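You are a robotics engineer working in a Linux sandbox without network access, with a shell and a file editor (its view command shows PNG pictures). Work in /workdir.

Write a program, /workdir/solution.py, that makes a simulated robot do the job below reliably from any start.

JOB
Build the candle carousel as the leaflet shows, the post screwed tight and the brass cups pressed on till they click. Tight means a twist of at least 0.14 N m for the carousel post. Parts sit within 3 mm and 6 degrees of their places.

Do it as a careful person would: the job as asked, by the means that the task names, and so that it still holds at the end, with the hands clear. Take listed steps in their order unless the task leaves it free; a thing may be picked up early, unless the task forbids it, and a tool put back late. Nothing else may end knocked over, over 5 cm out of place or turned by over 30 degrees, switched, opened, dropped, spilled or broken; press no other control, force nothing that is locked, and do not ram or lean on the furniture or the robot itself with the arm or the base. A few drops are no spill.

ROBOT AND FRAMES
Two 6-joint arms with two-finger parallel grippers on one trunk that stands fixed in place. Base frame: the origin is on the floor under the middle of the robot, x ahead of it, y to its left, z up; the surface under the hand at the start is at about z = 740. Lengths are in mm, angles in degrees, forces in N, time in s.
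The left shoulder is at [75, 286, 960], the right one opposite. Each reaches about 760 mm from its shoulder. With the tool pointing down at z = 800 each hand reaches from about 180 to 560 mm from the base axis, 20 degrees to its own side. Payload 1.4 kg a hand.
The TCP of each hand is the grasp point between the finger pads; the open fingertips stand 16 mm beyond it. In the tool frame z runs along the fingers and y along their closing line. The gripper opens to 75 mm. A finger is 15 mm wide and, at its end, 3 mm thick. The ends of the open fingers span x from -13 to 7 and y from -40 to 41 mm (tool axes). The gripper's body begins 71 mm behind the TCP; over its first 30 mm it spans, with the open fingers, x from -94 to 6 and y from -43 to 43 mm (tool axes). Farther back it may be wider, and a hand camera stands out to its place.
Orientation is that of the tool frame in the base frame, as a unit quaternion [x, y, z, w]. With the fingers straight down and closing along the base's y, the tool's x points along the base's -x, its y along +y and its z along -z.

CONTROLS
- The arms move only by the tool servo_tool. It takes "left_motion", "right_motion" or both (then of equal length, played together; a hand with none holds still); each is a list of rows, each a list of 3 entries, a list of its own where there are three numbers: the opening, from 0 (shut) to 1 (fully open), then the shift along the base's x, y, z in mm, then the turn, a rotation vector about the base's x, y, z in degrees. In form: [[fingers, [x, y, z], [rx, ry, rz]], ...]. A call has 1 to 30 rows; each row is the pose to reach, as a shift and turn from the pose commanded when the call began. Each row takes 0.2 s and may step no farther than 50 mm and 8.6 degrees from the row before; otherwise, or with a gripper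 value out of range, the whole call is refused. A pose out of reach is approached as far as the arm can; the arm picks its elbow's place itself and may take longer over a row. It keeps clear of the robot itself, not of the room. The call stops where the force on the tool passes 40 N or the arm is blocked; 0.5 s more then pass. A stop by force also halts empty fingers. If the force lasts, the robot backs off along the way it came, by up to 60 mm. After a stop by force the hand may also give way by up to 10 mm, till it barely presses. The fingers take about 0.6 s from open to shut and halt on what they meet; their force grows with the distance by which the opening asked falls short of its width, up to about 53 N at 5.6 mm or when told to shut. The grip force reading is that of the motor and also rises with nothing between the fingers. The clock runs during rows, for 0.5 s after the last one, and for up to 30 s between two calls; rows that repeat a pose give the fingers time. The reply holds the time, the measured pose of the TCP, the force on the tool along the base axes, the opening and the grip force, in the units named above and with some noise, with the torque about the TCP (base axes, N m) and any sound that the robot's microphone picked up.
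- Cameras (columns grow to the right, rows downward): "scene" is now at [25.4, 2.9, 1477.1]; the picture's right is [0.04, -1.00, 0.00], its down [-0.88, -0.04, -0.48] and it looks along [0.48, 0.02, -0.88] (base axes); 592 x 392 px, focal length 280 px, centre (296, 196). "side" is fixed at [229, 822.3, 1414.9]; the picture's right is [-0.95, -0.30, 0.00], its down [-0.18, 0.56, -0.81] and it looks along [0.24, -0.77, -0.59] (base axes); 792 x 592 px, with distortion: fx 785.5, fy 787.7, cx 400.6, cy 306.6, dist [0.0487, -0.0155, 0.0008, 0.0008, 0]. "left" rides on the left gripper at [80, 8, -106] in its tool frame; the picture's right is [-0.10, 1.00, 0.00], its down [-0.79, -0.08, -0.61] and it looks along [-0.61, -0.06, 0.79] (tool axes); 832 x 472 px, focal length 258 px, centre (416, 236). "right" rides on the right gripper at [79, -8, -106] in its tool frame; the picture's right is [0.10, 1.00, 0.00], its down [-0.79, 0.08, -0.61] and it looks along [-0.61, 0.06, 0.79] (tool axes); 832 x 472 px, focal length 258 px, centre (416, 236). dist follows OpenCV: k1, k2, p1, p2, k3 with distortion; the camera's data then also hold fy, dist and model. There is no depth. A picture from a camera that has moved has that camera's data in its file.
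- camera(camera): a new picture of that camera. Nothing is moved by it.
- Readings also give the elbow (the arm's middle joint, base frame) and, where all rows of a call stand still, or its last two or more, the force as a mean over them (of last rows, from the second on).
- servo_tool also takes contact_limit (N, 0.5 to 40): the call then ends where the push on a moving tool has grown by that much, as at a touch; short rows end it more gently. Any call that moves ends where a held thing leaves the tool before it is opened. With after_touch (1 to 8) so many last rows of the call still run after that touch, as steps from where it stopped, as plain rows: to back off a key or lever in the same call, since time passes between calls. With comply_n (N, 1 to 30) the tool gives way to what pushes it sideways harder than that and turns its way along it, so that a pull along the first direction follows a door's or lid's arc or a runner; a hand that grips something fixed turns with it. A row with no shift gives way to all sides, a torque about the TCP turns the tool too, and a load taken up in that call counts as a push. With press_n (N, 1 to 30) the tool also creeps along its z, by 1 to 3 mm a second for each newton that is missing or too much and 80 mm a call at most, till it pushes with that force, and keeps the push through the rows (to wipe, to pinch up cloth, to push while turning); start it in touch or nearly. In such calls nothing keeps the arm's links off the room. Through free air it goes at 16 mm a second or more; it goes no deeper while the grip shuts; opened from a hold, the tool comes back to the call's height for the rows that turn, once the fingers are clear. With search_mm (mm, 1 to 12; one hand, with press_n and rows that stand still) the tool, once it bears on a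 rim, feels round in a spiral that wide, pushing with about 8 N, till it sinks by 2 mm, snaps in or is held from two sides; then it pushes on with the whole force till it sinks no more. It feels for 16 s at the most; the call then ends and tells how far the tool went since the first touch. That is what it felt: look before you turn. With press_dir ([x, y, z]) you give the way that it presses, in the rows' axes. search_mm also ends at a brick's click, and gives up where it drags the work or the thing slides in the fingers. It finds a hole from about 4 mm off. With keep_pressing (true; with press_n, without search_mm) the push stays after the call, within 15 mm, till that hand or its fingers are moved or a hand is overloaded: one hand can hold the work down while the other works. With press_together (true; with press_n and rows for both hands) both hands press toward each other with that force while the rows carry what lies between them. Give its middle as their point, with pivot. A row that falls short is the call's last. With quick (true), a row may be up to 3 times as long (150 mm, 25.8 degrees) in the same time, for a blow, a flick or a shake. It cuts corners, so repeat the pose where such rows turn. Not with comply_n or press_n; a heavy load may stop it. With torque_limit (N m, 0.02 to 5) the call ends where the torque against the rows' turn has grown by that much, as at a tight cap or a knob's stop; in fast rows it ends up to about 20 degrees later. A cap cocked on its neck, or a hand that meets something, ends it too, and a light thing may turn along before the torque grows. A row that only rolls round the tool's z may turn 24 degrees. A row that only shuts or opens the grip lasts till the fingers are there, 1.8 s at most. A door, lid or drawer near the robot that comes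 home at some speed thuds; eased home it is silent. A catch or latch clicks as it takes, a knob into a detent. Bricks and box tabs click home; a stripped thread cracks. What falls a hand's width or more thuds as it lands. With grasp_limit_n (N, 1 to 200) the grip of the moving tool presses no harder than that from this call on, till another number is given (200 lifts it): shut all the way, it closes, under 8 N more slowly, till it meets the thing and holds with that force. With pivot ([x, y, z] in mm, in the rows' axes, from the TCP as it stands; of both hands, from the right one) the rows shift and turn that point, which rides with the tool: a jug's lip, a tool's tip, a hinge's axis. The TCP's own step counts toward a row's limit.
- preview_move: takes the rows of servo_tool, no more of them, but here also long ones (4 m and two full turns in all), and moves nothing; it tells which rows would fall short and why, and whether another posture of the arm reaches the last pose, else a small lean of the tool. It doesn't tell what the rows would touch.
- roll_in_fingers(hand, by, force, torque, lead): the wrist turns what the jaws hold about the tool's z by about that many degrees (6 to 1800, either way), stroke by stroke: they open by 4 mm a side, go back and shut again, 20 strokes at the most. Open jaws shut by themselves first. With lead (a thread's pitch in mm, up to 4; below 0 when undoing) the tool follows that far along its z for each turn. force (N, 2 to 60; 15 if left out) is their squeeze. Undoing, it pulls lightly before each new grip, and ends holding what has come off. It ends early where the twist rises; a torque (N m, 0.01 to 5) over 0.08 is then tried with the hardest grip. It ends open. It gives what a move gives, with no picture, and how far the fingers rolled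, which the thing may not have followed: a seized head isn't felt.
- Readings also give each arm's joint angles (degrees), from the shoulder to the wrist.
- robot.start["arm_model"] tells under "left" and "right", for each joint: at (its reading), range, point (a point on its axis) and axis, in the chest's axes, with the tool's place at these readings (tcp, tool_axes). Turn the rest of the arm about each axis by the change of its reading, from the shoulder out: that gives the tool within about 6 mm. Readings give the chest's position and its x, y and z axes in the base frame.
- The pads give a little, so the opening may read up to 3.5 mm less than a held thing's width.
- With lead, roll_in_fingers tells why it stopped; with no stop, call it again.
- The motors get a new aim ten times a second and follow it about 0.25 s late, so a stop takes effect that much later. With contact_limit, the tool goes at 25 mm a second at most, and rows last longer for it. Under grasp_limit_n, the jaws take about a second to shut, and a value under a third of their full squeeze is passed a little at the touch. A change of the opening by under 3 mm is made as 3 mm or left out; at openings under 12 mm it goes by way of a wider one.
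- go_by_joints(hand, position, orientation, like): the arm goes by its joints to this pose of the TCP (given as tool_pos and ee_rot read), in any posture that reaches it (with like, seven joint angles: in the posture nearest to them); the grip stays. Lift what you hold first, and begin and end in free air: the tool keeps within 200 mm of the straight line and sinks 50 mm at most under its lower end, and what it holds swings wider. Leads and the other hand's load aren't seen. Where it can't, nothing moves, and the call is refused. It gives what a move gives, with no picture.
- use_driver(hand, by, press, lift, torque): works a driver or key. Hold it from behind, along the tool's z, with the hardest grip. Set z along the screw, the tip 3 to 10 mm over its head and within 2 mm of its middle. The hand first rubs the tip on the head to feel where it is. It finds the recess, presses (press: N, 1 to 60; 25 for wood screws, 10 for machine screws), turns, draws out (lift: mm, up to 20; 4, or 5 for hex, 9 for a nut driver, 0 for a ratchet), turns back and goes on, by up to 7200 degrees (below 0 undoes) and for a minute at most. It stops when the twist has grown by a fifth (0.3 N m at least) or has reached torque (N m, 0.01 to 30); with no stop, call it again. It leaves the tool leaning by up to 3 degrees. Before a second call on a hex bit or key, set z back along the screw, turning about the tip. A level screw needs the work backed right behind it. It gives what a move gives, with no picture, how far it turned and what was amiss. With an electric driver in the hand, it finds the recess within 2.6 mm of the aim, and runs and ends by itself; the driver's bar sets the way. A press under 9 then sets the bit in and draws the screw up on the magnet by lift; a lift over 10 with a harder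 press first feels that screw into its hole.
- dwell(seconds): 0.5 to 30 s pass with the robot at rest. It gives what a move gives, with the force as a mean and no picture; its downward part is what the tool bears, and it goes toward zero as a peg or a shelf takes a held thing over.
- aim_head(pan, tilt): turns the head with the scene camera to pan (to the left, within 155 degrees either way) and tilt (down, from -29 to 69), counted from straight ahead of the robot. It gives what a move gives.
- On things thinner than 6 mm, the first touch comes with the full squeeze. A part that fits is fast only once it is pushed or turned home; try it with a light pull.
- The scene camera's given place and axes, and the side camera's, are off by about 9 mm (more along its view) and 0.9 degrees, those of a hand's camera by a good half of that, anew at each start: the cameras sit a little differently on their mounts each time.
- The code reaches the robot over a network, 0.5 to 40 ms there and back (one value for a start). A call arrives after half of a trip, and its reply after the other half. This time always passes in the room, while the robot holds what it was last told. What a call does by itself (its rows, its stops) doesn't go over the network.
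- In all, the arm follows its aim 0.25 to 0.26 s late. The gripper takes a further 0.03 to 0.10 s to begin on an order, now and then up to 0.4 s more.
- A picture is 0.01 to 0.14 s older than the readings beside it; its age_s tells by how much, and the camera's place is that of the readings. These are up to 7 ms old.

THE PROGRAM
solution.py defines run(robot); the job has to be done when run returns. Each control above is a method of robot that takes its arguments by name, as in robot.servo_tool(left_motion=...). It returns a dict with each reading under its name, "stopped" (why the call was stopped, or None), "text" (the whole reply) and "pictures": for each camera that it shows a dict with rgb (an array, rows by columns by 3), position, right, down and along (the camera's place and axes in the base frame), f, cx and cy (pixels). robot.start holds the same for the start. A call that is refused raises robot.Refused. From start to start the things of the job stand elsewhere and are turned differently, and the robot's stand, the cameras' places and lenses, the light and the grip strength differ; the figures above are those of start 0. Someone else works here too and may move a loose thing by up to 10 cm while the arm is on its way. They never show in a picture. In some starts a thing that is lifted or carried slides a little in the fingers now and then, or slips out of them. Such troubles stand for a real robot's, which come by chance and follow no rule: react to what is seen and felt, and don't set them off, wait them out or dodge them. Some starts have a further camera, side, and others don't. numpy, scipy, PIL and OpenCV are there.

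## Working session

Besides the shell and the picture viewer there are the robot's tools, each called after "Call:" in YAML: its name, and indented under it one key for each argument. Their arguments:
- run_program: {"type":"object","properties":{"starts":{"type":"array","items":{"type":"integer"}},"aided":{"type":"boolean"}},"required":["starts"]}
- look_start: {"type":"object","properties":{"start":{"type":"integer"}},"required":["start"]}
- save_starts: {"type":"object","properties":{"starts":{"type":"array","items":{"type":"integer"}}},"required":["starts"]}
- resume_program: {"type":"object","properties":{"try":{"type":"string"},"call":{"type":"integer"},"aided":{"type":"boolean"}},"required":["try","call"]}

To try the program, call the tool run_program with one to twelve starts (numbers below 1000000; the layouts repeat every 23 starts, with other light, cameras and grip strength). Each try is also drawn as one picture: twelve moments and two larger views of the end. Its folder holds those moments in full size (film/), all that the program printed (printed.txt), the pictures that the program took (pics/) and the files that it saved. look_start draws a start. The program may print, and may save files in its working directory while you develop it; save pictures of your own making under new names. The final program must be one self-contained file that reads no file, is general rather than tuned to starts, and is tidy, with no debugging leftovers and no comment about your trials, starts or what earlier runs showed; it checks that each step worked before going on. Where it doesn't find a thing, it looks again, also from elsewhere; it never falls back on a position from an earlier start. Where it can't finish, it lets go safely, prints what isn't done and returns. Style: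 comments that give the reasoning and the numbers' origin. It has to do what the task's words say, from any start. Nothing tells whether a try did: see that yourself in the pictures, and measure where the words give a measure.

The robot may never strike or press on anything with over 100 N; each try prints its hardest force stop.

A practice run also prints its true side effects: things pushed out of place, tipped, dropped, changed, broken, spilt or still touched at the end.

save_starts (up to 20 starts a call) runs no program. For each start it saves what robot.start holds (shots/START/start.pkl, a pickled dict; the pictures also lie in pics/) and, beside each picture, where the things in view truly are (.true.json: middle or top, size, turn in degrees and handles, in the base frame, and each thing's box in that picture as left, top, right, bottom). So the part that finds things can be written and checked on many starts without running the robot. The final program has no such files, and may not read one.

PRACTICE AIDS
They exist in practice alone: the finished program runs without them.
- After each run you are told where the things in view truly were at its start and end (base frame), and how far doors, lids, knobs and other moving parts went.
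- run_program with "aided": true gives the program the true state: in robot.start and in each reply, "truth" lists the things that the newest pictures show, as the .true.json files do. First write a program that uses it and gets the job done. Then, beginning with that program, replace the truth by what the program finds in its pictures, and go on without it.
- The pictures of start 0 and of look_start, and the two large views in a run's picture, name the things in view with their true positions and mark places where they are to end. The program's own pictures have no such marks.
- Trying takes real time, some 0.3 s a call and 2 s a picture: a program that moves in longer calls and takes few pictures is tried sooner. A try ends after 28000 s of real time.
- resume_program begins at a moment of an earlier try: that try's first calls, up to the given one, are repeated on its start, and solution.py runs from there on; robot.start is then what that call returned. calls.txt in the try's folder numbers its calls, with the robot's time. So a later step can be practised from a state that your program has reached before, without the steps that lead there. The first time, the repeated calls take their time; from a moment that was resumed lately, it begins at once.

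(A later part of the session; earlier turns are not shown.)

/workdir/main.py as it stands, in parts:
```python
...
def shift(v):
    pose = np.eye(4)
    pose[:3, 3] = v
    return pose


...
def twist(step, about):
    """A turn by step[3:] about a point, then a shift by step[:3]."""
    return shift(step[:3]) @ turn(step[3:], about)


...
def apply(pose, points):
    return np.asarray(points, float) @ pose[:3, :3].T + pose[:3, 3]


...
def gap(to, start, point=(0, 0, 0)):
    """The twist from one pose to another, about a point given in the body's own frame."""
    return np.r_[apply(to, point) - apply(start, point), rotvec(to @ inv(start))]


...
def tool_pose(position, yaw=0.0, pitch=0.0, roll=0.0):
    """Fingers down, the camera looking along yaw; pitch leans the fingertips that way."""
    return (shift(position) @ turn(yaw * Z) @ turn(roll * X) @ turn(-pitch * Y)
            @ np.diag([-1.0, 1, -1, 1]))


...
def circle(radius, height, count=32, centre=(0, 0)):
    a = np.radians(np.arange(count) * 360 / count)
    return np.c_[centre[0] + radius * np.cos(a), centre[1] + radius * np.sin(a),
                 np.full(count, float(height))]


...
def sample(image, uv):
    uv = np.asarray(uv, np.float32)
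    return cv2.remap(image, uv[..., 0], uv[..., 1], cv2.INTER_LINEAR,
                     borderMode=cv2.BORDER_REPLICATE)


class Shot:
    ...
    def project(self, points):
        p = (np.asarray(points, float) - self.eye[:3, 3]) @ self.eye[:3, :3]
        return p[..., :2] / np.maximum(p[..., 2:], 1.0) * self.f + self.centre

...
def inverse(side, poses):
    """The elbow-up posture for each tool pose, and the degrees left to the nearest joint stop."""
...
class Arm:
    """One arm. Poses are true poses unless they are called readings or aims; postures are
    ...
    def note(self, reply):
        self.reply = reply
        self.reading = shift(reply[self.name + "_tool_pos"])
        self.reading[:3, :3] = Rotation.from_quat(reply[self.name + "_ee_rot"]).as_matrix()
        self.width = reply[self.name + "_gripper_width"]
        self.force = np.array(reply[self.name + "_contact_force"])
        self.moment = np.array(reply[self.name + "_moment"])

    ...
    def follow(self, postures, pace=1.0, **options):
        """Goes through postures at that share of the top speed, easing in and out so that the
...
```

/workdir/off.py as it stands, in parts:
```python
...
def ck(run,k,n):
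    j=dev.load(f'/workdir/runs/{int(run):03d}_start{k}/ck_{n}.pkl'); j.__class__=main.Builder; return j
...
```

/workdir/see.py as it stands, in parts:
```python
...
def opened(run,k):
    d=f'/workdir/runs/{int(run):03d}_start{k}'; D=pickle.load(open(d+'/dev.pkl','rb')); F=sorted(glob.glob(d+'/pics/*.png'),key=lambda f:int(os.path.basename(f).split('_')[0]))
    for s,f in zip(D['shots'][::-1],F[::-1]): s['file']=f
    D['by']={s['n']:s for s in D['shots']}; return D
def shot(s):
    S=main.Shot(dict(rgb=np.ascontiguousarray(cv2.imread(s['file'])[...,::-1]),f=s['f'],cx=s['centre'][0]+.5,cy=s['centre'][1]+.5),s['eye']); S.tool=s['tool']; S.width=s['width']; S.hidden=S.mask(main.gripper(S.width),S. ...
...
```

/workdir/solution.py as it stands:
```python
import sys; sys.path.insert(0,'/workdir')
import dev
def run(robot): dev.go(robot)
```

```bash
cd /workdir && python - <<'E'
import see
from main import *
np.set_printoptions(precision=2,suppress=True,linewidth=200)
D=see.opened(24,3)
for n in (185,187,189,191,207,209,297,301):
    s=D['by'][n]; S=see.shot(s); p=[f for f in s['fits'] if f['shape']=='VANE'][0]['pose']
    uv=S.project(apply(p,[[-4.5,0,-9],[-4.5,0,-3],[-5.5,0,2],[-5.5,0,9],[0,0,12]])); L=[sample(x,uv[None])[0] for x in S.logs]
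    print(n,*['(%.2f %.2f %.2f)'%t for t in zip(*L)])
S=see.shot(D['by'][189]); h=[f for f in D['by'][189]['fits'] if f['shape']=='HUB'][0]['pose']; uv=S.project(apply(h,circle(8,31,4))); print([sample(x,uv[None])[0] for x in S.logs])
E
```

```text
185 (0.19 0.32 0.01) (0.18 0.30 0.03) (0.22 0.40 -0.05) (0.22 0.31 -0.00) (0.16 0.31 -0.49)
187 (0.23 0.33 -0.05) (0.21 0.31 -0.06) (0.26 0.39 -0.13) (0.22 0.31 -0.03) (0.15 0.29 -0.54)
189 (1.11 0.13 -0.13) (0.24 0.29 -0.53) (0.31 0.37 -0.28) (0.28 0.35 -0.15) (0.15 0.29 -0.49)
191 (1.18 0.15 -0.09) (1.14 0.15 -0.29) (0.34 0.39 -0.46) (0.29 0.34 -0.15) (0.15 0.30 -0.55)
207 (0.25 0.30 -0.08) (0.25 0.29 -0.05) (0.22 0.36 -0.09) (0.22 0.34 -0.07) (0.15 0.32 -0.50)
209 (0.35 0.30 -0.60) (0.29 0.31 -0.31) (0.27 0.37 -0.19) (0.25 0.35 -0.11) (0.14 0.28 -0.52)
297 (0.15 0.30 -0.51) (0.16 0.32 -0.83) (0.17 0.35 -1.10) (0.17 0.33 -0.64) (0.17 0.33 -0.69)
301 (0.16 0.30 -0.52) (0.14 0.32 -0.82) (0.16 0.33 -1.03) (0.18 0.32 -0.56) (0.17 0.33 -0.61)
[array([1.11, 1.14, 1.15, 1.07], dtype=float32), array([0.12, 0.07, 0.11, 0.11], dtype=float32), array([-0.09,  0.01,  0.04, -0.01], dtype=float32)]
```

Call:
run_program:
  starts: [0,1,2,4,5,6]

```text
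start 0: the program ran to its end; ended at 1386 s after 843 calls; force stops 0; side effects: none; picture: runs/025_start0/film.png
truly, at the start (base frame, mm): carousel base middle [450.0, -5.0, 757.0], turned -90.0 degrees; red taper candle middle [557.0, -210.0, 785.0], turned -109.0 degrees; wax fir tree middle [638.0, -260.0, 768.0], turned -90.0 degrees; red taper candle middle [543.0, -253.0, 785.0], turned -109.0 degrees; wax fir tree middle [297.0, -108.0, 768.0], turned -113.0 degrees; red taper candle middle [528.0, -295.0, 785.0], turned -109.0 degrees; wax fir tree middle [343.0, -280.0, 768.0], turned -18.0 degrees; red taper candle middle [513.0, -338.0, 785.0], turned -109.0 degrees; wax fir tree middle [286.0, -190.0, 768.0], turned 25.0 degrees; rotor hub middle [422.0, 332.0, 755.0], turned -119.0 degrees; rotor vane middle [468.0, 157.0, 746.0], turned -61.0 degrees; rotor vane middle [612.0, 233.0, 750.0], turned 79.0 degrees; rotor vane middle [264.0, 71.0, 750.0], turned 62.0 degrees; rotor vane middle [290.0, 250.0, 750.0], turned 170.0 degrees; rotor vane middle [623.0, 94.0, 750.0], turned -125.0 degrees; rotor vane middle [577.0, 379.0, 750.0], turned 65.0 degrees
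truly, at the end (base frame, mm): carousel base middle [449.0, -4.0, 757.0], turned -88.0 degrees; red taper candle middle [557.0, -210.0, 785.0], turned -109.0 degrees; wax fir tree middle [412.0, -43.0, 783.0], turned -53.0 degrees; red taper candle middle [543.0, -253.0, 785.0], turned -109.0 degrees; wax fir tree middle [486.0, 35.0, 783.0], turned -141.0 degrees; red taper candle middle [528.0, -295.0, 785.0], turned -109.0 degrees; wax fir tree middle [410.0, 32.0, 783.0], turned 82.0 degrees; red taper candle middle [513.0, -338.0, 785.0], turned -109.0 degrees; wax fir tree middle [488.0, -41.0, 783.0], turned -31.0 degrees; rotor hub middle [422.0, 332.0, 755.0], turned -119.0 degrees; rotor vane middle [468.0, 157.0, 746.0], turned -61.0 degrees; rotor vane middle [612.0, 233.0, 750.0], turned 79.0 degrees; rotor vane middle [264.0, 71.0, 750.0], turned 62.0 degrees; rotor vane middle [290.0, 250.0, 750.0], turned 170.0 degrees; rotor vane middle [623.0, 94.0, 750.0], turned -125.0 degrees; rotor vane middle [577.0, 379.0, 750.0], turned 65.0 degrees
Trouble: a tree does not go into its seat
Trouble: a tree does not go into its seat
Trouble: a tree does not go into its seat
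Trouble: a tree does not go into its seat
Trouble: a tree does not go into its seat
Trouble: a cup is not where it was
built [1, 4, 2, 0, 0, 0]

start 1: the program ran to its end; ended at 25 s after 15 calls; force stops 0; side effects: none; picture: runs/025_start1/film.png
truly, at the start (base frame, mm): carousel base middle [450.0, -5.0, 757.0], turned -90.0 degrees; red taper candle middle [540.0, -201.0, 785.0], turned -89.0 degrees; wax fir tree middle [286.0, -150.0, 768.0], turned 39.0 degrees; red taper candle middle [541.0, -246.0, 785.0], turned -89.0 degrees; wax fir tree middle [409.0, -147.0, 768.0], turned 135.0 degrees; red taper candle middle [542.0, -291.0, 785.0], turned -89.0 degrees; wax fir tree middle [404.0, -200.0, 768.0], turned -164.0 degrees; red taper candle middle [542.0, -336.0, 785.0], turned -89.0 degrees; wax fir tree middle [364.0, -296.0, 768.0], turned 32.0 degrees; rotor hub middle [282.0, 90.0, 755.0], turned -90.0 degrees; rotor vane middle [592.0, 93.0, 750.0], turned 82.0 degrees; rotor vane middle [274.0, 194.0, 750.0], turned 113.0 degrees; rotor vane middle [588.0, 351.0, 750.0], turned -95.0 degrees; rotor vane middle [434.0, 178.0, 764.0], turned -90.0 degrees; rotor vane middle [490.0, 178.0, 764.0], turned -90.0 degrees; rotor vane middle [362.0, 268.0, 750.0], turned 75.0 degrees
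truly, at the end (base frame, mm): carousel base middle [450.0, -5.0, 757.0], turned -90.0 degrees; red taper candle middle [540.0, -201.0, 785.0], turned -89.0 degrees; wax fir tree middle [286.0, -150.0, 768.0], turned 39.0 degrees; red taper candle middle [541.0, -246.0, 785.0], turned -89.0 degrees; wax fir tree middle [409.0, -147.0, 768.0], turned 135.0 degrees; red taper candle middle [542.0, -291.0, 785.0], turned -89.0 degrees; wax fir tree middle [404.0, -200.0, 768.0], turned -164.0 degrees; red taper candle middle [542.0, -336.0, 785.0], turned -89.0 degrees; wax fir tree middle [364.0, -296.0, 768.0], turned 32.0 degrees; rotor hub middle [282.0, 90.0, 755.0], turned -90.0 degrees; rotor vane middle [592.0, 93.0, 750.0], turned 82.0 degrees; rotor vane middle [274.0, 194.0, 750.0], turned 113.0 degrees; rotor vane middle [588.0, 351.0, 750.0], turned -95.0 degrees; rotor vane middle [434.0, 178.0, 764.0], turned -90.0 degrees; rotor vane middle [490.0, 178.0, 764.0], turned -90.0 degrees; rotor vane middle [362.0, 268.0, 750.0], turned 75.0 degrees
Traceback (most recent call last):
  File "/workdir/dev.py", line 70, in go
    if not resumed: job.first_look()
                    ~~~~~~~~~~~~~~^^
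  File "/workdir/main.py", line 1425, in first_look
    find_mount(arm, own)
    ~~~~~~~~~~^^^^^^^^^^
  File "/workdir/main.py", line 770, in find_mount
    raise Trouble(f"the {arm.name} camera does not show the fingers")
main.Trouble: the left camera does not show the fingers

start 2: the program ran to its end; ended at 748 s after 512 calls; force stops 0; side effects: none; picture: runs/025_start2/film.png
truly, at the start (base frame, mm): carousel base middle [454.0, -101.0, 757.0], turned -92.0 degrees; red taper candle middle [457.0, -302.0, 785.0], turned -85.0 degrees; wax fir tree middle [271.0, -118.0, 768.0], turned -72.0 degrees; red taper candle middle [461.0, -346.0, 785.0], turned -85.0 degrees; wax fir tree middle [375.0, -370.0, 768.0], turned 89.0 degrees; red taper candle middle [464.0, -391.0, 785.0], turned -85.0 degrees; wax fir tree middle [557.0, -341.0, 768.0], turned -178.0 degrees; red taper candle middle [468.0, -436.0, 785.0], turned -85.0 degrees; wax fir tree middle [303.0, -237.0, 768.0], turned -75.0 degrees; rotor hub middle [425.0, 55.0, 755.0], turned 94.0 degrees; rotor vane middle [617.0, 46.0, 750.0], turned 167.0 degrees; rotor vane middle [324.0, 166.0, 750.0], turned 23.0 degrees; rotor vane middle [695.0, 284.0, 750.0], turned -3.0 degrees; rotor vane middle [424.0, 241.0, 750.0], turned 167.0 degrees; rotor vane middle [278.0, 24.0, 750.0], turned 161.0 degrees; rotor vane middle [644.0, 196.0, 750.0], turned -27.0 degrees
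truly, at the end (base frame, mm): carousel base middle [455.0, -100.0, 757.0], turned -91.0 degrees; red taper candle middle [456.0, -22.0, 811.0], turned -44.0 degrees; wax fir tree middle [417.0, -62.0, 783.0], turned -34.0 degrees; red taper candle middle [453.0, -178.0, 811.0], turned -58.0 degrees; wax fir tree middle [494.0, -63.0, 783.0], turned 110.0 degrees; red taper candle middle [377.0, -99.0, 811.0], turned -22.0 degrees; wax fir tree middle [416.0, -137.0, 783.0], turned -147.0 degrees; red taper candle middle [533.0, -102.0, 811.0], turned -33.0 degrees; wax fir tree middle [492.0, -139.0, 783.0], turned -91.0 degrees; rotor hub middle [455.0, -100.0, 903.0], turned 107.0 degrees; rotor vane middle [617.0, 46.0, 750.0], turned 167.0 degrees; rotor vane middle [324.0, 166.0, 750.0], turned 23.0 degrees; rotor vane middle [695.0, 284.0, 750.0], turned -3.0 degrees; rotor vane middle [424.0, 241.0, 750.0], turned 167.0 degrees; rotor vane middle [278.0, 24.0, 750.0], turned 161.0 degrees; rotor vane middle [644.0, 196.0, 750.0], turned -27.0 degrees
built [1, 4, 4, 4, 1, 0]

start 4: the program ran to its end; ended at 1132 s after 704 calls; force stops 0; side effects: cr tree0 is still touched; picture: runs/025_start4/film.png
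truly, at the start (base frame, mm): carousel base middle [477.0, 55.0, 757.0], turned -89.0 degrees; red taper candle middle [569.0, -169.0, 785.0], turned -99.0 degrees; wax fir tree middle [632.0, -119.0, 768.0], turned -90.0 degrees; red taper candle middle [562.0, -214.0, 785.0], turned -99.0 degrees; wax fir tree middle [352.0, 234.0, 768.0], turned -172.0 degrees; red taper candle middle [554.0, -258.0, 785.0], turned -99.0 degrees; wax fir tree middle [402.0, -311.0, 768.0], turned 13.0 degrees; red taper candle middle [547.0, -302.0, 785.0], turned -99.0 degrees; wax fir tree middle [367.0, -258.0, 768.0], turned -16.0 degrees; rotor hub middle [290.0, -105.0, 755.0], turned -168.0 degrees; rotor vane middle [571.0, 435.0, 750.0], turned 104.0 degrees; rotor vane middle [465.0, 379.0, 750.0], turned -3.0 degrees; rotor vane middle [329.0, 347.0, 750.0], turned 132.0 degrees; rotor vane middle [301.0, 15.0, 750.0], turned -85.0 degrees; rotor vane middle [490.0, 228.0, 764.0], turned -90.0 degrees; rotor vane middle [582.0, 222.0, 750.0], turned -20.0 degrees
truly, at the end (base frame, mm): carousel base middle [475.0, 52.0, 757.0], turned -85.0 degrees; red taper candle middle [569.0, -169.0, 785.0], turned -99.0 degrees; wax fir tree middle [237.0, -435.0, 979.0], turned -135.0 degrees; red taper candle middle [562.0, -214.0, 785.0], turned -99.0 degrees; wax fir tree middle [440.0, 11.0, 783.0], turned 121.0 degrees; red taper candle middle [554.0, -258.0, 785.0], turned -99.0 degrees; wax fir tree middle [434.0, 87.0, 783.0], turned 6.0 degrees; red taper candle middle [547.0, -302.0, 785.0], turned -99.0 degrees; wax fir tree middle [510.0, 93.0, 783.0], turned 151.0 degrees; rotor hub middle [290.0, -105.0, 755.0], turned -168.0 degrees; rotor vane middle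 [571.0, 435.0, 750.0], turned 104.0 degrees; rotor vane middle [465.0, 379.0, 750.0], turned -3.0 degrees; rotor vane middle [329.0, 347.0, 750.0], turned 132.0 degrees; rotor vane middle [301.0, 15.0, 750.0], turned -85.0 degrees; rotor vane middle [490.0, 228.0, 764.0], turned -90.0 degrees; rotor vane middle [582.0, 222.0, 750.0], turned -20.0 degrees
Trouble: a tree does not go into its seat
Trouble: a tree does not go into its seat
Trouble: a tree does not go into its seat
Trouble: no hand can bring a tree to its seat
Trouble: no hand can bring a tree to its seat
Trouble: no hand can bring a tree to its seat
built [1, 3, 0, 0, 0, 0]

start 5: the program ran to its end; ended at 1523 s after 956 calls; force stops 0; side effects: cr cup2 is still touched; picture: runs/025_start5/film.png
truly, at the start (base frame, mm): carousel base middle [463.0, 3.0, 757.0], turned -89.0 degrees; red taper candle middle [496.0, -201.0, 785.0], turned -68.0 degrees; wax fir tree middle [272.0, -127.0, 768.0], turned -94.0 degrees; red taper candle middle [513.0, -243.0, 785.0], turned -68.0 degrees; wax fir tree middle [362.0, -264.0, 768.0], turned -39.0 degrees; red taper candle middle [530.0, -284.0, 785.0], turned -68.0 degrees; wax fir tree middle [286.0, -286.0, 768.0], turned 10.0 degrees; red taper candle middle [547.0, -326.0, 785.0], turned -68.0 degrees; wax fir tree middle [309.0, -372.0, 768.0], turned 146.0 degrees; rotor hub middle [276.0, 172.0, 755.0], turned 167.0 degrees; rotor vane middle [417.0, 315.0, 764.0], turned 100.0 degrees; rotor vane middle [301.0, 283.0, 750.0], turned -27.0 degrees; rotor vane middle [647.0, 301.0, 750.0], turned -171.0 degrees; rotor vane middle [454.0, 160.0, 750.0], turned 161.0 degrees; rotor vane middle [262.0, -41.0, 750.0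], turned 117.0 degrees; rotor vane middle [575.0, 180.0, 750.0], turned 59.0 degrees
truly, at the end (base frame, mm): carousel base middle [491.0, 7.0, 757.0], turned -103.0 degrees; red taper candle middle [496.0, -201.0, 785.0], turned -68.0 degrees; wax fir tree middle [445.0, -21.0, 783.0], turned -51.0 degrees; red taper candle middle [513.0, -243.0, 785.0], turned -68.0 degrees; wax fir tree middle [536.0, 36.0, 783.0], turned -37.0 degrees; red taper candle middle [530.0, -284.0, 785.0], turned -68.0 degrees; wax fir tree middle [462.0, 53.0, 783.0], turned 57.0 degrees; red taper candle middle [547.0, -326.0, 785.0], turned -68.0 degrees; wax fir tree middle [519.0, -38.0, 783.0], turned -46.0 degrees; rotor hub middle [276.0, 172.0, 755.0], turned 167.0 degrees; rotor vane middle [417.0, 315.0, 764.0], turned 100.0 degrees; rotor vane middle [301.0, 283.0, 750.0], turned -27.0 degrees; rotor vane middle [647.0, 301.0, 750.0], turned -171.0 degrees; rotor vane middle [454.0, 160.0, 750.0], turned 161.0 degrees; rotor vane middle [262.0, -41.0, 750.0], turned 117.0 degrees; rotor vane middle [575.0, 180.0, 750.0], turned 59.0 degrees
Trouble: a tree does not go into its seat
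Trouble: a tree does not go into its seat
Trouble: a tree does not go into its seat
Trouble: a tree does not go into its seat
Trouble: the base is not where it was
Trouble: a cup does not go into its seat
built [1, 4, 2, 0, 0, 0]

start 6: the program ran to its end; ended at 799 s after 542 calls; force stops 0; side effects: none; picture: runs/025_start6/film.png
truly, at the start (base frame, mm): carousel base middle [472.0, -97.0, 757.0], turned -88.0 degrees; red taper candle middle [525.0, -304.0, 785.0], turned -81.0 degrees; wax fir tree middle [259.0, -337.0, 768.0], turned -147.0 degrees; red taper candle middle [532.0, -348.0, 785.0], turned -81.0 degrees; wax fir tree middle [612.0, -160.0, 768.0], turned 168.0 degrees; red taper candle middle [539.0, -392.0, 785.0], turned -81.0 degrees; wax fir tree middle [257.0, -108.0, 768.0], turned 118.0 degrees; red taper candle middle [546.0, -437.0, 785.0], turned -81.0 degrees; wax fir tree middle [355.0, -431.0, 768.0], turned -79.0 degrees; rotor hub middle [280.0, 9.0, 755.0], turned -58.0 degrees; rotor vane middle [627.0, 270.0, 750.0], turned 68.0 degrees; rotor vane middle [490.0, 196.0, 764.0], turned 90.0 degrees; rotor vane middle [560.0, 234.0, 750.0], turned 73.0 degrees; rotor vane middle [425.0, 66.0, 750.0], turned -15.0 degrees; rotor vane middle [264.0, 153.0, 750.0], turned 41.0 degrees; rotor vane middle [641.0, 48.0, 750.0], turned -93.0 degrees
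truly, at the end (base frame, mm): carousel base middle [472.0, -97.0, 757.0], turned -87.0 degrees; red taper candle middle [476.0, -175.0, 811.0], turned -57.0 degrees; wax fir tree middle [511.0, -133.0, 783.0], turned -95.0 degrees; red taper candle middle [550.0, -93.0, 811.0], turned -51.0 degrees; wax fir tree middle [436.0, -137.0, 783.0], turned -179.0 degrees; red taper candle middle [394.0, -101.0, 811.0], turned -30.0 degrees; wax fir tree middle [508.0, -57.0, 783.0], turned 73.0 degrees; red taper candle middle [468.0, -19.0, 811.0], turned -39.0 degrees; wax fir tree middle [432.0, -60.0, 783.0], turned 32.0 degrees; rotor hub middle [472.0, -97.0, 903.0], turned -94.0 degrees; rotor vane middle [627.0, 270.0, 750.0], turned 68.0 degrees; rotor vane middle [490.0, 196.0, 764.0], turned 90.0 degrees; rotor vane middle [560.0, 234.0, 750.0], turned 73.0 degrees; rotor vane middle [425.0, 66.0, 750.0], turned -15.0 degrees; rotor vane middle [264.0, 153.0, 750.0], turned 41.0 degrees; rotor vane middle [641.0, 48.0, 750.0], turned -93.0 degrees
Trouble: a cup slipped out of the right hand
built [1, 4, 4, 4, 1, 0]
```

```bash
cd /workdir; sort -k2 -n mon.txt | tail -2; head -1 mon.txt; pkill -f mon.txt; pkill sleep; for k in 2 6 0; do echo == $k; cut -c1-330 runs/025_start$k/trace.txt; done
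```

```text
14:40:50 2818 21 0.29
14:36:50 3644 21 2.04
14:34:50 298 1 0.05
== 2
50 stock [ 451.1 -103.9] po1 tr4 cu4 ca4 hu1 va6 []
50 post r 4 =2.1 1s -2.0,3.0,39.2 -2.2,0.4,18.3 -0.0,-0.6,3.9 -0.3,-0.1,-0.4 P3 chk [ 0.  -0.   0.1] 0.96
72 screw [ 0.9 -0.1  0.4]
145 tree r 3 =2.4 2s 1.3,-1.6,41.4 -0.2,-1.3,13.5 -0.7,4.2,8.3 -0.8,-0.2,1.8 -1.0,-0.2,1.9 P3 chk [ 0.  -0.6 -0.3] 0.90
168 tree r 4 =2.5 1s 3.2,-0.2,45.4 -0.6,-1.6,14.7 -0.5,3.5,7.0 -3.6,-0.3,6.8 -0.3,-0.1,0.0 -0.2,-0.0,0.2 P3 chk [ 0.4 -0.   0.1] 0.92
193 tree r 3 =2.5 1s -2.3,2.9,41.5 -1.0,1.4,17.0 -0.3,-1.0,1.2 -0.3,-1.0,1.5 P3 chk [-0.2 -0.3  0. ] 0.93
214 tree r 7 =2.6 0s -1.5,-2.7,41.0 -0.3,-1.3,13.4 7.0,6.9,7.1 -3.7,-3.4,6.9 -5.1,-1.9,6.9 -4.5,-2.7,7.0 -3.0,-1.7,7.0 -6.4,-2.0,6.9 -4.0,-2.9,6.9 -3.5,-0.9,7.0 -0.9,-0.5,13.8 1.2,0.3,5.5 0.1,0.2,0.2 0.2,0.0,0.3 P3 chk [ 0.2 -0.4  0.5] 0.85
261 cup r 4 =2.2 2s 2.6,2.8,41.8 -1.2,-0.3,16.3 0.5,1.8,6.8 -2.9,-1.5,7.0 -0.4,-0.4,2.4 P5[ 0  0 21] chk [ 1.  -0.1  1. ] 0.89
288 cup r 4 =2.2 1s -2.5,0.0,39.9 -0.6,0.3,15.1 -1.3,-0.7,2.3 P5[ 0  0 19] chk [0.8 0.6 0.4] 0.91
311 cup r 4 =2.3 1s 1.2,-2.0,40.4 -1.3,-0.2,15.4 -1.1,3.1,6.3 0.3,-1.8,1.9 P5[ 0  1 18] chk [ 0.9 -1.7  0.5] 0.94
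337 cup r 6 =2.6 0s 1.6,-2.4,40.8 -2.9,0.6,13.5 1.4,-0.5,5.3 1.5,1.3,6.2 -2.0,0.7,5.4 1.3,-1.2,4.6 0.1,3.5,6.2 -0.2,-1.1,2.9 P8[-2  1 28] chk [0.  0.5 0.5] 0.75
375 candle r 4 =2.1 2s -6.7,-1.5,37.2 -11.0,-5.4,12.9 3.8,4.8,25.6 -4.9,-1.2,22.0 -6.5,-2.3,30.1 -5.1,-1.3,37.4 -8.6,-2.5,37.9 -7.5,-2.2,47.7 -8.4,-2.8,54.0 -9.9,-3.3,57.6 -2.0,1.7,26.7 1.3,1.1,4.6 1.8,1.3,-3.6 P3 chk [-1.5 -0.6  0.2] 0.93
420 candle r 5 =2.1 1s -1.5,-0.4,48.2 0.1,-0.2,23.9 -0.1,3.0,10.3 3.4,1.1,7.9 4.4,1.8,-3.1 P3 chk [-1.5 -0.5 -0. ] 0.89
446 candle r 5 =2.1 1s -0.2,0.8,50.0 0.7,0.5,24.4 0.7,1.9,7.7 1.3,1.8,-4.1 P3 chk [-1.4  0.5 -0.3] 0.90
468 candle r 4 =2.2 0s 0.3,0.5,51.8 -0.7,-0.1,25.1 1.2,0.5,6.9 1.5,0.2,-2.5 P3 chk [-0.9 -0.  -0.1] 0.90
490 hub r 5 =2.2 0s 4.2,4.2,46.1 -2.5,-0.2,21.5 2.3,0.9,7.8 2.8,1.2,-3.4 P3 chk [-0.6  0.1 -0.4] 0.99
== 6
50 stock [470.7 -97. ] po1 tr4 cu4 ca4 hu1 va6 []
50 post r 5 =2.1 1s -1.6,1.3,41.0 -1.1,0.5,20.9 -0.5,-0.2,-0.4 -0.5,-0.2,-0.3 P3 chk [-0.1 -0.1  0.1] 0.95
71 screw [-0.1  0.1  0.8]
146 tree r 3 =2.5 2s -0.3,1.5,43.0 -1.2,0.4,16.7 0.3,0.2,0.5 0.3,0.1,0.6 P3 chk [ 1.   0.4 -0.2] 0.89
167 tree r 4 =2.5 1s -0.9,1.3,40.7 0.0,0.4,18.6 -0.1,0.2,1.2 -0.2,0.1,1.5 P3 chk [ 0.4  0.3 -0.1] 0.91
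188 tree r 7 =2.6 1s -1.4,-2.9,43.0 -0.9,-1.0,15.6 0.8,1.6,6.2 -0.2,-0.5,-0.1 0.5,-0.4,-0.1 P3 chk [ 0.1 -0.2  0.1] 0.89
213 tree r 4 =2.6 0s 1.7,-1.9,41.4 0.4,-1.3,15.9 -2.5,4.6,8.0 -0.4,-0.5,1.2 -0.5,-0.5,1.7 P3 chk [ 0.3 -0.5  0.1] 0.94
237 cup r 4 =2.2 2s 0.9,-0.4,40.0 -2.0,-0.0,14.8 0.7,2.6,6.7 -1.5,-0.8,2.0 P6[ 0  0 22] chk [0.8 0.6 0.6] 0.90
263 cup r 4 =2.2 1s 3.8,-0.7,41.1 -0.9,-1.4,15.5 -1.3,6.2,6.4 -3.0,-3.3,6.3 2.0,1.5,6.2 -1.0,-0.6,4.3 2.3,1.3,6.3 -1.8,-0.7,1.8 P6[ 0  0 23] chk [ 1.3 -0.4  0.7] 0.93
297 cup r 6 =2.6 0s TROUBLE a cup slipped out of the right hand
339 stock [471.7 -97.2] po0 tr0 cu2 ca4 hu1 va6 []
339 cup r 7 =2.8 0s -2.0,-2.5,40.8 -1.8,-1.6,14.9 4.6,4.8,5.2 -2.4,-1.7,-0.1 P5[ 0  1 17] chk [-1.2  0.8 -2. ] 0.68
366 cup r 7 =3.2 0s 1.1,-4.4,39.1 -2.6,0.0,13.9 2.2,3.2,5.7 -0.2,-0.5,3.7 P4[ 0  0 13] chk [-0.   0.4  0.4] 0.69
391 candle r 5 =2.1 2s -2.2,1.0,47.4 -0.3,-0.2,23.3 1.8,0.4,6.9 2.1,0.5,-3.1 P3 chk [-0.6 -0.  -0.2] 0.92
414 candle r 5 =2.1 1s 0.6,1.4,48.2 0.1,1.2,24.6 0.6,0.6,6.0 0.9,0.6,-1.9 P3 chk [-0.8  0.5 -0.3] 0.90
438 candle r 5 =2.1 1s 3.1,2.9,49.1 -0.6,0.4,24.5 -0.1,2.0,8.8 0.8,2.4,8.7 1.3,2.7,8.5 P5! -3.7,0.1,21.7 2.3,1.2,7.1 3.9,1.9,-6.0 P3 chk [-1.7 -0.3  0.1] 0.95
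473 candle r 5 =2.1 0s 0.9,1.7,47.1 0.4,1.9,26.8 1.4,0.6,8.2 2.0,0.9,8.1 2.5,1.1,7.9 P5! -2.9,-3.6,17.6 0.0,4.8,9.4 1.7,5.5,7.2 2.0,5.7,7.2 P5! -5.6,0.6,17.1 3.3,1.9,10.9 1.8,0.3,9.5 4.8,2.7,-6.2 P3 chk [-1.8 -0.8 -0.1] 0.92
521 hub r 5 =2.2 0s -2.0,2.0,45.7 -1.5,0.1,17.9 1.7,0.8,7.4 1.4,0.5,-2.9 P3 chk [-0.4  0.1 -0.2] 0.96
== 0
50 stock [448.5  -4.1] po1 tr4 cu4 ca4 hu1 va6 [('cup', 180), ('hub', 180)]
50 post r 5 =2.1 1s -0.0,2.5,44.4 -3.1,-0.6,16.1 2.5,1.1,6.3 -0.3,-0.3,4.4 -0.2,-0.2,-1.0 P3 chk [-0.2 -0.2  0.2] 0.95
73 screw [ 0.1 -0.1  1.3]
139 tree l 4 =2.6 2s -1.8,-3.3,37.2 -2.6,-0.7,13.2 3.6,1.5,8.3 -0.5,-0.1,4.0 -0.8,0.2,4.0 0.2,0.0,7.7 -1.0,-0.7,4.2 -2.1,2.7,9.4 0.4,-1.2,9.1 -1.6,-0.6,4.2 -0.7,-2.2,16.8 3.0,3.6,10.5 -0.9,-0.3,3.6 -0.9,-0.2,3.8 -1.1,-0.4,4.0 3.6,0.2,11.1 -1.7,-0.6,4.1 -1.1,-0.1,5.9 -1.2,-0.1,4.5 0.3,-2.0,15.9 2.1,3.1,11.3 -1.7,-0.4,5.3 -1.2,-0.
247 stock [447.7  -4.5] po0 tr4 cu4 ca4 hu1 va6 [('hub', 180)]
247 tree l 4 >4.6 2s
255 tree r 3 =2.6 2s 0.8,2.4,37.7 -0.8,0.4,14.5 0.5,2.9,7.5 -1.4,-2.8,8.0 1.4,0.3,6.8 0.9,-0.7,1.6 1.0,-0.8,1.9 P3 chk [-0.8 -0.2 -0. ] 0.94
283 tree r 7 =2.6 1s 1.1,-3.0,44.3 1.0,0.5,15.9 0.9,5.4,7.3 -1.5,-2.1,1.7 -1.3,-1.5,0.5 P3 chk [-0.  -0.3 -0. ] 0.94
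308 tree r 4 =2.6 1s 1.3,2.9,41.7 -1.1,0.6,14.0 -0.2,0.2,7.5 -3.7,0.4,9.2 1.2,1.8,9.4 -3.8,-1.5,9.7 -0.4,0.3,8.4 -1.1,0.4,8.1 -1.1,-0.1,3.4 1.0,1.5,10.5 0.9,1.6,15.2 -1.1,0.0,4.1 -1.2,-0.1,4.0 2.5,0.8,11.3 -2.1,-0.3,4.6 -0.8,0.0,10.2 -1.4,-0.1,4.8 1.8,0.7,11.9 -1.9,0.3,5.1 1.8,2.5,14.6 -1.7,-0.4,5.5 -1.3,0.2,5.6 -1.4,0.1,5.7 -1.
412 stock [448.2  -4.2] po0 tr2 cu4 ca4 hu1 va6 [('cup', 180), ('hub', 180)]
412 tree r 4 >4.8 1s
420 tree r 4 =2.6 0s 1.7,-0.9,37.6 0.4,-0.5,17.5 -2.3,5.0,8.5 -1.4,-0.2,2.3 -1.4,-0.2,2.4 P3 chk [ 0.1 -0.3  0. ] 0.90
445 tree l 8 =2.9 0s 2.0,0.5,42.6 -0.2,1.3,16.5 0.6,0.2,5.6 -0.1,2.1,4.6 0.7,1.1,6.1 0.7,0.8,5.7 -0.5,2.9,4.8 0.4,1.7,6.2 -0.0,2.0,4.4 -1.2,-1.1,7.4 -0.1,1.7,9.0 2.9,-2.0,7.4 -0.7,6.1,7.5 -1.4,5.9,7.5 -2.4,6.0,7.6 -1.8,5.8,7.5 -1.5,6.0,7.5 -1.4,7.0,7.5 -2.4,5.4,7.4 0.8,0.6,15.8 1.2,-0.4,6.0 2.7,1.5,7.3 -1.8,6.5,7.6 -0.7,5.5,7.6 
551 stock [447.4  -3. ] po0 tr1 cu4 ca4 hu1 va6 []
551 tree l 8 >5.1 1s
559 tree l 3 =2.7 0s 0.1,-1.3,41.1 1.0,-0.8,17.9 -0.6,2.2,9.2 -0.1,-1.3,7.7 0.1,-0.6,2.4 0.0,-0.7,2.5 -0.0,-0.7,2.6 P5! -1.8,-1.4,12.3 3.8,3.9,10.3 0.3,-1.8,9.3 -1.1,-0.7,3.6 -0.2,-1.1,7.1 -0.6,-0.7,3.9 -0.5,-0.6,6.5 -0.2,-0.9,9.0 -0.2,-0.7,4.1 -2.8,-1.3,11.5 5.0,0.8,11.9 -0.7,-0.3,4.6 -1.0,-0.8,5.9 -0.1,-1.0,4.5 0.7,1.3,11.6 -0
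657 stock [446.9  -3.5] po0 tr1 cu4 ca4 hu1 va6 [('hub', 180)]
657 tree l 3 >5.0 1s
665 tree l 7 =2.9 0s -0.3,-0.8,41.5 -0.3,0.7,16.2 1.9,2.4,6.0 1.5,4.9,5.3 -0.9,1.1,7.5 1.7,5.0,6.6 0.8,6.8,5.6 -1.0,3.6,7.7 1.1,0.9,10.2 2.3,6.6,6.4 -2.5,-1.8,10.7 4.5,2.7,6.8 1.8,4.9,4.7 2.1,4.7,6.6 0.2,6.2,6.8 1.9,8.4,5.6 -0.1,3.3,7.1 1.3,6.5,6.6 1.1,7.2,6.2 1.5,-1.2,16.4 1.2,1.8,6.6 1.8,7.6,5.4 0.3,3.2,6.7 2.1,7.9,5.5 0.6,3.7
770 stock [448.   -4.6] po0 tr1 cu4 ca4 hu1 va6 []
770 tree l 7 =7.1 1s 3.3,-3.2,41.1 0.8,1.3,15.6 4.6,-2.4,7.5 -5.0,6.5,1.3 -4.4,5.9,0.6 P3 chk [0.  0.4 0.2] 0.68
786 cup r 4 =2.2 2s 2.0,1.8,40.2 -0.0,0.5,16.1 -1.0,2.3,6.3 -1.0,-0.9,1.7 P5[ 3  1 18] chk [0.8 0.3 0.7] 0.88
813 cup r 4 =2.3 2s 2.4,1.5,42.3 2.5,1.1,16.5 -3.8,3.5,7.3 0.1,-2.1,2.1 P4[ 0  0 14] chk [ 0.8 -1.3 -0. ] 0.85
838 cup r 6 =2.6 0s TROUBLE a cup is not where it was
```

```bash
cd /workdir && free -m | head -2; cat > jl.py <<'E'
"development only: python jl.py RUN START from to: joint leads and motions"
from off import *
import see,sys,glob
np.set_printoptions(precision=2,suppress=True,linewidth=200,sign=' ',floatmode='fixed')
def moves(run,k):
    D=see.opened(run,k); cks=sorted(int(f.split('_')[-1][:-4]) for f in glob.glob(f'/workdir/runs/{int(run):03d}_start{k}/ck_*.pkl')); aim=None; out=[]; Q={}
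    for n,name,kw,r in D['log']:
        if n-1 in cks: j=ck(run,k,n-1); aim={a.name:a.aim for a in j.arms}; Q={a.name:a.posture for a in j.arms}
        if aim and name=='servo_tool':
            h='left' if 'left_motion' in kw else 'right'; side=1 if h=='left' else -1; row=kw[h+'_motion'][-1]; old=aim[h]
            aim[h]=twist(np.r_[row[1],row[2]],aim[h][:3,3])@aim[h]; rd=shift(r[h+'_tool_pos']); rd[:3,:3]=Rotation.from_quat(r[h+'_ee_rot']).as_matrix()
            if r['stopped'] or 'out of reach' in r['text']: aim[h]=rd
            q=inverse(side,rd)[0]; a=inverse(side,aim[h])[0]
            out.append(dict(n=n,h=h,q=q,dq=q-Q[h],da=a-inverse(side,old)[0],lead=a-q,F=np.array(r[h+'_contact_force']),rows=kw[h+'_motion'],rd=rd,aim=aim[h],stop=r['stopped'])); Q[h]=q
    return out
if __name__=='__main__':
    a,b=map(int,sys.argv[3:5])
    for m in moves(*sys.argv[1:3]):
        if a<=m['n']<=b: print(m['n'],m['h'][0],'%2d'%len(m['rows']),'da',m['da'][:5],'dq',m['dq'][:5],'lead',m['lead'][:5],'Fz %.0f'%m['F'][2])
E
python jl.py 25 0 140 175; python jl.py 25 2 169 187
```

```text
               total        used        free      shared  buff/cache   available
Mem:            3984         246        3825          13          72        3738
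140 r 24 da [-74.56 -64.31  72.54 -14.20   8.33] dq [-74.54 -63.40  72.22 -14.19   8.29] lead [-0.04 -0.59  0.01  0.09  0.10] Fz 0
141 l 21 da [ 95.52  57.48 -48.39 -15.21  -1.55] dq [ 95.42  57.29 -49.10 -14.70  -1.58] lead [-0.08 -0.01  0.84 -0.53  0.05] Fz 1
143 l  2 da [ 0.04  0.32  2.92 -3.24 -0.02] dq [ 0.02  0.19  3.78 -3.82  0.01] lead [-0.06  0.13 -0.02  0.05  0.02] Fz 1
144 l  4 da [ 0.12  3.37  4.60 -7.97  0.02] dq [ 0.06  3.03  4.66 -7.85 -0.03] lead [ 0.01  0.47 -0.08 -0.07  0.07] Fz 1
146 l  5 da [-0.04  1.44  1.15 -2.59 -0.01] dq [ 0.09  1.56  0.78 -2.44  0.07] lead [-0.12  0.35  0.29 -0.22 -0.01] Fz 1
147 l  2 da [-0.10 -0.23  0.56 -0.33 -0.02] dq [-0.07 -0.13  0.89 -0.50 -0.03] lead [-0.16  0.25 -0.03 -0.05 -0.01] Fz -0
148 l  2 da [-0.05  0.06 -0.51  0.45 -0.01] dq [-0.05  0.02 -0.04  0.13 -0.08] lead [-0.15  0.29 -0.50  0.27  0.06] Fz 0
149 l  2 da [-0.01  0.13 -0.65  0.52 -0.00] dq [-0.04  0.15 -0.92  0.52  0.01] lead [-0.12  0.28 -0.24  0.27  0.05] Fz 0
150 l  2 da [ 0.00  0.00  0.00  0.00  0.00] dq [ 0.10  0.33 -0.81  0.75  0.25] lead [-0.23 -0.05  0.57 -0.47 -0.19] Fz 0
151 l  3 da [ 0.15 -2.51 -2.92  5.39  0.18] dq [-0.11 -2.16 -2.03  4.71 -0.05] lead [ 0.04 -0.41 -0.31  0.21  0.04] Fz -1
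152 l 23 da [-28.99   9.23 -21.94  16.05   7.37] dq [-28.87   9.21 -22.71  16.68   7.29] lead [-0.08 -0.39  0.46 -0.42  0.13] Fz 0
154 l  4 da [-0.18 -0.44  6.18 -6.22  0.24] dq [-0.09 -0.42  6.23 -6.29  0.51] lead [-0.18 -0.40  0.41 -0.35 -0.14] Fz 0
156 l  9 da [-0.15  1.73  0.38 -2.13 -0.02] dq [-0.38  0.82 -0.18 -1.33 -0.16] lead [ 0.06  0.51  0.96 -1.15 -0.00] Fz 5
158 l 12 da [ 0.45 -1.18  2.28 -1.05  0.06] dq [ 0.37 -0.67  2.35 -1.62 -0.11] lead [ 0.14 -0.00  0.89 -0.58  0.16] Fz 0
160 l 12 da [-0.08  0.28 -0.54  0.25 -0.01] dq [-0.04  0.09 -0.20  0.27  0.03] lead [ 0.10  0.18  0.55 -0.60  0.13] Fz 0
162 l 12 da [-0.01  0.54 -1.05  0.51 -0.00] dq [-0.23  0.53 -1.81  1.45 -0.16] lead [ 0.31  0.19  1.31 -1.54  0.29] Fz 0
164 l 12 da [ 0.05 -0.45  0.88 -0.42  0.01] dq [ 0.30 -0.09  1.28 -1.17  0.03] lead [ 0.07 -0.17  0.92 -0.79  0.26] Fz -0
166 l 12 da [-0.11  0.11 -0.21  0.09 -0.02] dq [-0.16 -0.36 -0.67  1.46  0.20] lead [ 0.12  0.29  1.38 -2.17  0.04] Fz 5
168 l 12 da [ 0.26  0.84 -1.66  0.84  0.04] dq [ 0.16  0.33 -0.49 -0.46 -0.07] lead [ 0.22  0.81  0.20 -0.86  0.14] Fz 2
170 l 12 da [-0.04 -0.85  1.67 -0.82 -0.01] dq [ 0.02 -0.13  1.33 -1.13  0.09] lead [ 0.17  0.08  0.55 -0.55  0.05] Fz -0
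172 l 12 da [-0.11  0.46 -0.89  0.42 -0.02] dq [-0.06  0.14 -1.22  1.15  0.08] lead [ 0.12  0.40  0.87 -1.28 -0.05] Fz 2
173 l  2 da [-0.27 -0.65 -0.80  1.13 -0.04] dq [-0.29 -0.04 -0.44  0.45 -0.03] lead [ 0.13 -0.21  0.51 -0.60 -0.06] Fz -0
174 l  3 da [-0.02 -0.42 -0.75  1.17 -0.00] dq [ 0.12  0.06 -0.99  1.10  0.04] lead [-0.01 -0.69  0.74 -0.53 -0.11] Fz 0
175 l  3 da [-0.42  2.45 -4.25  3.37 -1.31] dq [-0.37  1.60 -3.53  2.93 -1.37] lead [-0.06  0.15  0.03 -0.09 -0.05] Fz -0
169 r 17 da [-30.55 -41.18  64.78 -32.06   0.71] dq [-30.56 -41.73  64.16 -31.33   0.70] lead [ 0.06 -0.11  0.48 -0.50  0.23] Fz 0
171 r  2 da [-0.01  2.04  1.10 -3.18  0.14] dq [-0.02  1.68  1.67 -3.71  0.09] lead [ 0.07  0.24 -0.10  0.04  0.28] Fz 1
172 r  5 da [-0.03  6.05  3.76 -9.80 -0.00] dq [-0.10  6.16  3.49 -9.53 -0.00] lead [ 0.15  0.12  0.18 -0.23  0.28] Fz -0
174 r  5 da [-0.04  2.00  1.04 -3.04 -0.01] dq [-0.10  1.85  0.89 -2.86 -0.03] lead [ 0.21  0.27  0.32 -0.41  0.30] Fz 1
175 r  2 da [ 0.00  0.00  0.00  0.00  0.00] dq [ 0.10  0.20  0.33 -0.53  0.01] lead [ 0.10  0.07 -0.01  0.12  0.30] Fz -0
176 r  4 da [-0.10 -4.48 -1.88  6.18 -0.29] dq [-0.13 -4.05 -1.60  6.10  0.05] lead [ 0.14 -0.36 -0.29  0.20 -0.05] Fz -2
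177 r 19 da [ 40.24  34.38 -67.76  33.10   2.71] dq [ 40.22  34.07 -68.81  33.83   2.30] lead [ 0.16 -0.04  0.76 -0.54  0.36] Fz -0
179 r  5 da [ 0.32 -0.23  6.73 -7.19  0.35] dq [ 0.25 -0.21  7.35 -7.52  0.32] lead [ 0.24 -0.06  0.14 -0.20  0.40] Fz -0
181 r  9 da [ 0.13  1.57  1.10 -2.66  0.02] dq [ 0.24  0.73  0.52 -1.75 -0.00] lead [ 0.13  0.78  0.71 -1.11  0.42] Fz 4
183 r 12 da [-0.33 -0.85  1.63 -0.80 -0.05] dq [-0.14 -0.65  1.38 -0.12 -0.03] lead [-0.05  0.59  0.96 -1.80  0.40] Fz 4
185 r 12 da [-0.10  0.49 -0.94  0.45 -0.02] dq [-0.21  0.92 -0.35 -0.94 -0.00] lead [ 0.06  0.16  0.38 -0.41  0.38] Fz 2
187 r  1 da [ 0.23 -0.05  0.37 -0.64  0.04] dq [ 0.11 -0.05  0.11 -0.06  0.01] lead [ 0.18  0.15  0.63 -0.99  0.42] Fz 2
```

```bash
cd /workdir && cat > exp4.py <<'E'
from main import *
import pickle
np.set_printoptions(precision=1,suppress=True,linewidth=220)
def go(robot):
    arm=Arm(robot,'right'); out={}
    def call(rows,**k):
        arm.note(robot.servo_tool(right_motion=[[1,list(map(float,r)),[0,0,0]] for r in rows],**k)); arm.aim=shift(rows[-1])@arm.aim
        return np.r_[gap(arm.reading,arm.aim),arm.force,arm.reply['clock']]
    arm.follow([inverse(-1,tool_pose([420,-300,900],0,10))[0]])
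    line=lambda a,b,n:list(np.linspace(a,b,n+1)[1:]); O=np.zeros(3)
    out['zero2']=[call([O]*2) for k in range(10)]
    out['zero8']=[call([O]*8) for k in range(6)]
    out['dwell']=[np.r_[gap((arm.note(robot.dwell(seconds=1)),arm.reading)[1],arm.aim),arm.force,0] for k in range(5)]
    out['cyc3']=[call(line(O,16*Z,3)+line(16*Z,O,3)) for k in range(10)]
    out['cyc10']=[call(line(O,16*Z,3)+line(16*Z,O,12)) for k in range(10)]
    out['cyc6mm']=[call(line(O,6*Z,3)+line(6*Z,O,3)) for k in range(10)]
    out['down1']=[call([-Z]) for k in range(12)]
    out['down3']=[call(line(O,-3*Z,3)) for k in range(10)]
    out['y1']=[call([.7*Y]) for k in range(12)]
    out['x1']=[call([.7*X]) for k in range(12)]
    out['cl']=[call(line(O,16*Z,3)+line(16*Z,O,3),contact_limit=30) for k in range(8)]
    for k,v in out.items():
        v=np.array(v); print(k,'x',v[:,0],'y',v[:,1],'z',v[:,2],'rot sd',v[:,3:6].std(0).round(2).tolist())
    pickle.dump(out,open('out.pkl','wb'))
E
cp solution.py stub.py; printf 'import sys; sys.path.insert(0,"/workdir")\nimport exp4\ndef run(robot): exp4.go(robot)\n' > solution.py
```

```text
(no output)
```

Call:
run_program:
  starts: [0]

```text
start 0: the program ran to its end; ended at 154 s after 106 calls; force stops 0; side effects: none; picture: runs/026_start0/film.png
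truly, at the start (base frame, mm): carousel base middle [450.0, -5.0, 757.0], turned -90.0 degrees; red taper candle middle [557.0, -210.0, 785.0], turned -109.0 degrees; wax fir tree middle [638.0, -260.0, 768.0], turned -90.0 degrees; red taper candle middle [543.0, -253.0, 785.0], turned -109.0 degrees; wax fir tree middle [297.0, -108.0, 768.0], turned -113.0 degrees; red taper candle middle [528.0, -295.0, 785.0], turned -109.0 degrees; wax fir tree middle [343.0, -280.0, 768.0], turned -18.0 degrees; red taper candle middle [513.0, -338.0, 785.0], turned -109.0 degrees; wax fir tree middle [286.0, -190.0, 768.0], turned 25.0 degrees; rotor hub middle [422.0, 332.0, 755.0], turned -119.0 degrees; rotor vane middle [468.0, 157.0, 746.0], turned -61.0 degrees; rotor vane middle [612.0, 233.0, 750.0], turned 79.0 degrees; rotor vane middle [264.0, 71.0, 750.0], turned 62.0 degrees; rotor vane middle [290.0, 250.0, 750.0], turned 170.0 degrees; rotor vane middle [623.0, 94.0, 750.0], turned -125.0 degrees; rotor vane middle [577.0, 379.0, 750.0], turned 65.0 degrees
truly, at the end (base frame, mm): carousel base middle [450.0, -5.0, 757.0], turned -90.0 degrees; red taper candle middle [557.0, -210.0, 785.0], turned -109.0 degrees; wax fir tree middle [638.0, -260.0, 768.0], turned -90.0 degrees; red taper candle middle [543.0, -253.0, 785.0], turned -109.0 degrees; wax fir tree middle [297.0, -108.0, 768.0], turned -113.0 degrees; red taper candle middle [528.0, -295.0, 785.0], turned -109.0 degrees; wax fir tree middle [343.0, -280.0, 768.0], turned -18.0 degrees; red taper candle middle [513.0, -338.0, 785.0], turned -109.0 degrees; wax fir tree middle [286.0, -190.0, 768.0], turned 25.0 degrees; rotor hub middle [422.0, 332.0, 755.0], turned -119.0 degrees; rotor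 vane middle [468.0, 157.0, 746.0], turned -61.0 degrees; rotor vane middle [612.0, 233.0, 750.0], turned 79.0 degrees; rotor vane middle [264.0, 71.0, 750.0], turned 62.0 degrees; rotor vane middle [290.0, 250.0, 750.0], turned 170.0 degrees; rotor vane middle [623.0, 94.0, 750.0], turned -125.0 degrees; rotor vane middle [577.0, 379.0, 750.0], turned 65.0 degrees
zero2 x [0.7 0.7 0.7 0.7 0.7 0.7 0.6 0.6 0.6 0.6] y [0.8 0.8 0.8 0.8 0.7 0.7 0.7 0.7 0.7 0.7] z [1.8 1.8 1.8 1.8 1.7 1.7 1.7 1.7 1.6 1.6] rot sd [0.0, 0.06, 0.0]
zero8 x [0.6 0.6 0.5 0.5 0.5 0.5] y [0.7 0.6 0.6 0.6 0.6 0.6] z [1.6 1.5 1.5 1.4 1.4 1.3] rot sd [0.0, 0.0, 0.0]
dwell x [0.4 0.4 0.4 0.4 0.4] y [0.5 0.5 0.5 0.5 0.5] z [1.3 1.3 1.2 1.2 1.2] rot sd [0.0, 0.0, 0.0]
cyc3 x [ 0.3 -0.4  0.5  0.2 -1.1  0.   0.7  0.2 -0.3 -0.3] y [ 0.2  0.3 -0.2  1.2  0.  -0.9 -0.6  0.2  0.2 -0.2] z [3.7 1.8 1.7 1.6 1.6 2.4 3.  2.3 2.8 0.4] rot sd [0.01, 0.09, 0.08]
cyc10 x [ 1.5 -0.1 -0.1  0.7 -0.1  0.5  0.3  0.3  0.7  0.4] y [-0.2 -0.5 -0.6 -0.3 -0.4  0.1 -0.2 -0.1 -0.1 -0.4] z [2.5 2.1 2.5 2.4 2.1 3.  2.8 2.7 3.3 2.9] rot sd [0.0, 0.08, 0.05]
cyc6mm x [ 0.6  0.1 -0.7  0.8  0.3  0.1  0.5  1.1  0.3  0.3] y [-0.2 -0.4 -0.3 -0.9 -0.3 -0.7 -0.5  0.3 -0.4 -0.3] z [2.8 1.4 1.2 2.3 1.4 0.4 1.7 1.5 1.8 0.6] rot sd [0.0, 0.08, 0.05]
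down1 x [ 0.6 -0.1  0.4 -0.6 -0.2  0.3  0.2  0.1  0.5  1.   0.5  0. ] y [-0.4  0.   0.2 -0.3  0.4 -0.2 -0.1  0.  -0.2 -0.1 -0.6  0. ] z [1.6 0.9 1.4 1.  1.3 2.2 1.3 2.2 2.5 2.1 2.2 1.4] rot sd [0.0, 0.1, 0.05]
down3 x [ 0.8  0.7  0.2  0.6  0.3  0.6 -0.1 -0.1  0.   0.2] y [-0.4  0.1 -0.1  0.1  0.   0.2 -0.1  0.2  0.2  0.2] z [2.8 2.6 2.6 1.7 2.2 2.2 2.6 1.2 1.9 1.8] rot sd [0.0, 0.08, 0.05]
y1 x [ 0.2  0.2  0.3  0.4  0.3  0.2  0.   0.  -0.4 -0.2 -0.2 -0.2] y [-0.4 -0.8 -0.8 -0.6 -1.2 -2.  -1.2 -1.6 -0.9 -0.4 -1.  -1.4] z [1.8 1.9 1.7 1.4 1.6 1.4 0.9 0.9 0.9 0.8 0.9 0.9] rot sd [0.05, 0.05, 0.05]
x1 x [-0.4 -1.1 -1.4 -0.4 -0.6  0.   0.1 -0.6 -0.2 -0.1  0.1  0.1] y [-1.3 -1.3 -1.4  0.1 -0.1  0.3  0.4  0.3  0.3  0.4  0.3  0.4] z [ 0.5  0.6  0.4 -0.1  0.7  1.   0.8  0.8  0.4 -0.1  0.6  0. ] rot sd [0.05, 0.05, 0.05]
cl x [ 0.6  0.3 -0.6  0.1  0.8  0.5  0.3  0.4] y [ 0.2  0.4 -0.2 -0.2  0.4  0.  -0.1  0.1] z [1.6 2.5 1.7 3.1 2.6 2.5 1.4 1.6] rot sd [0.0, 0.04, 0.05]
```

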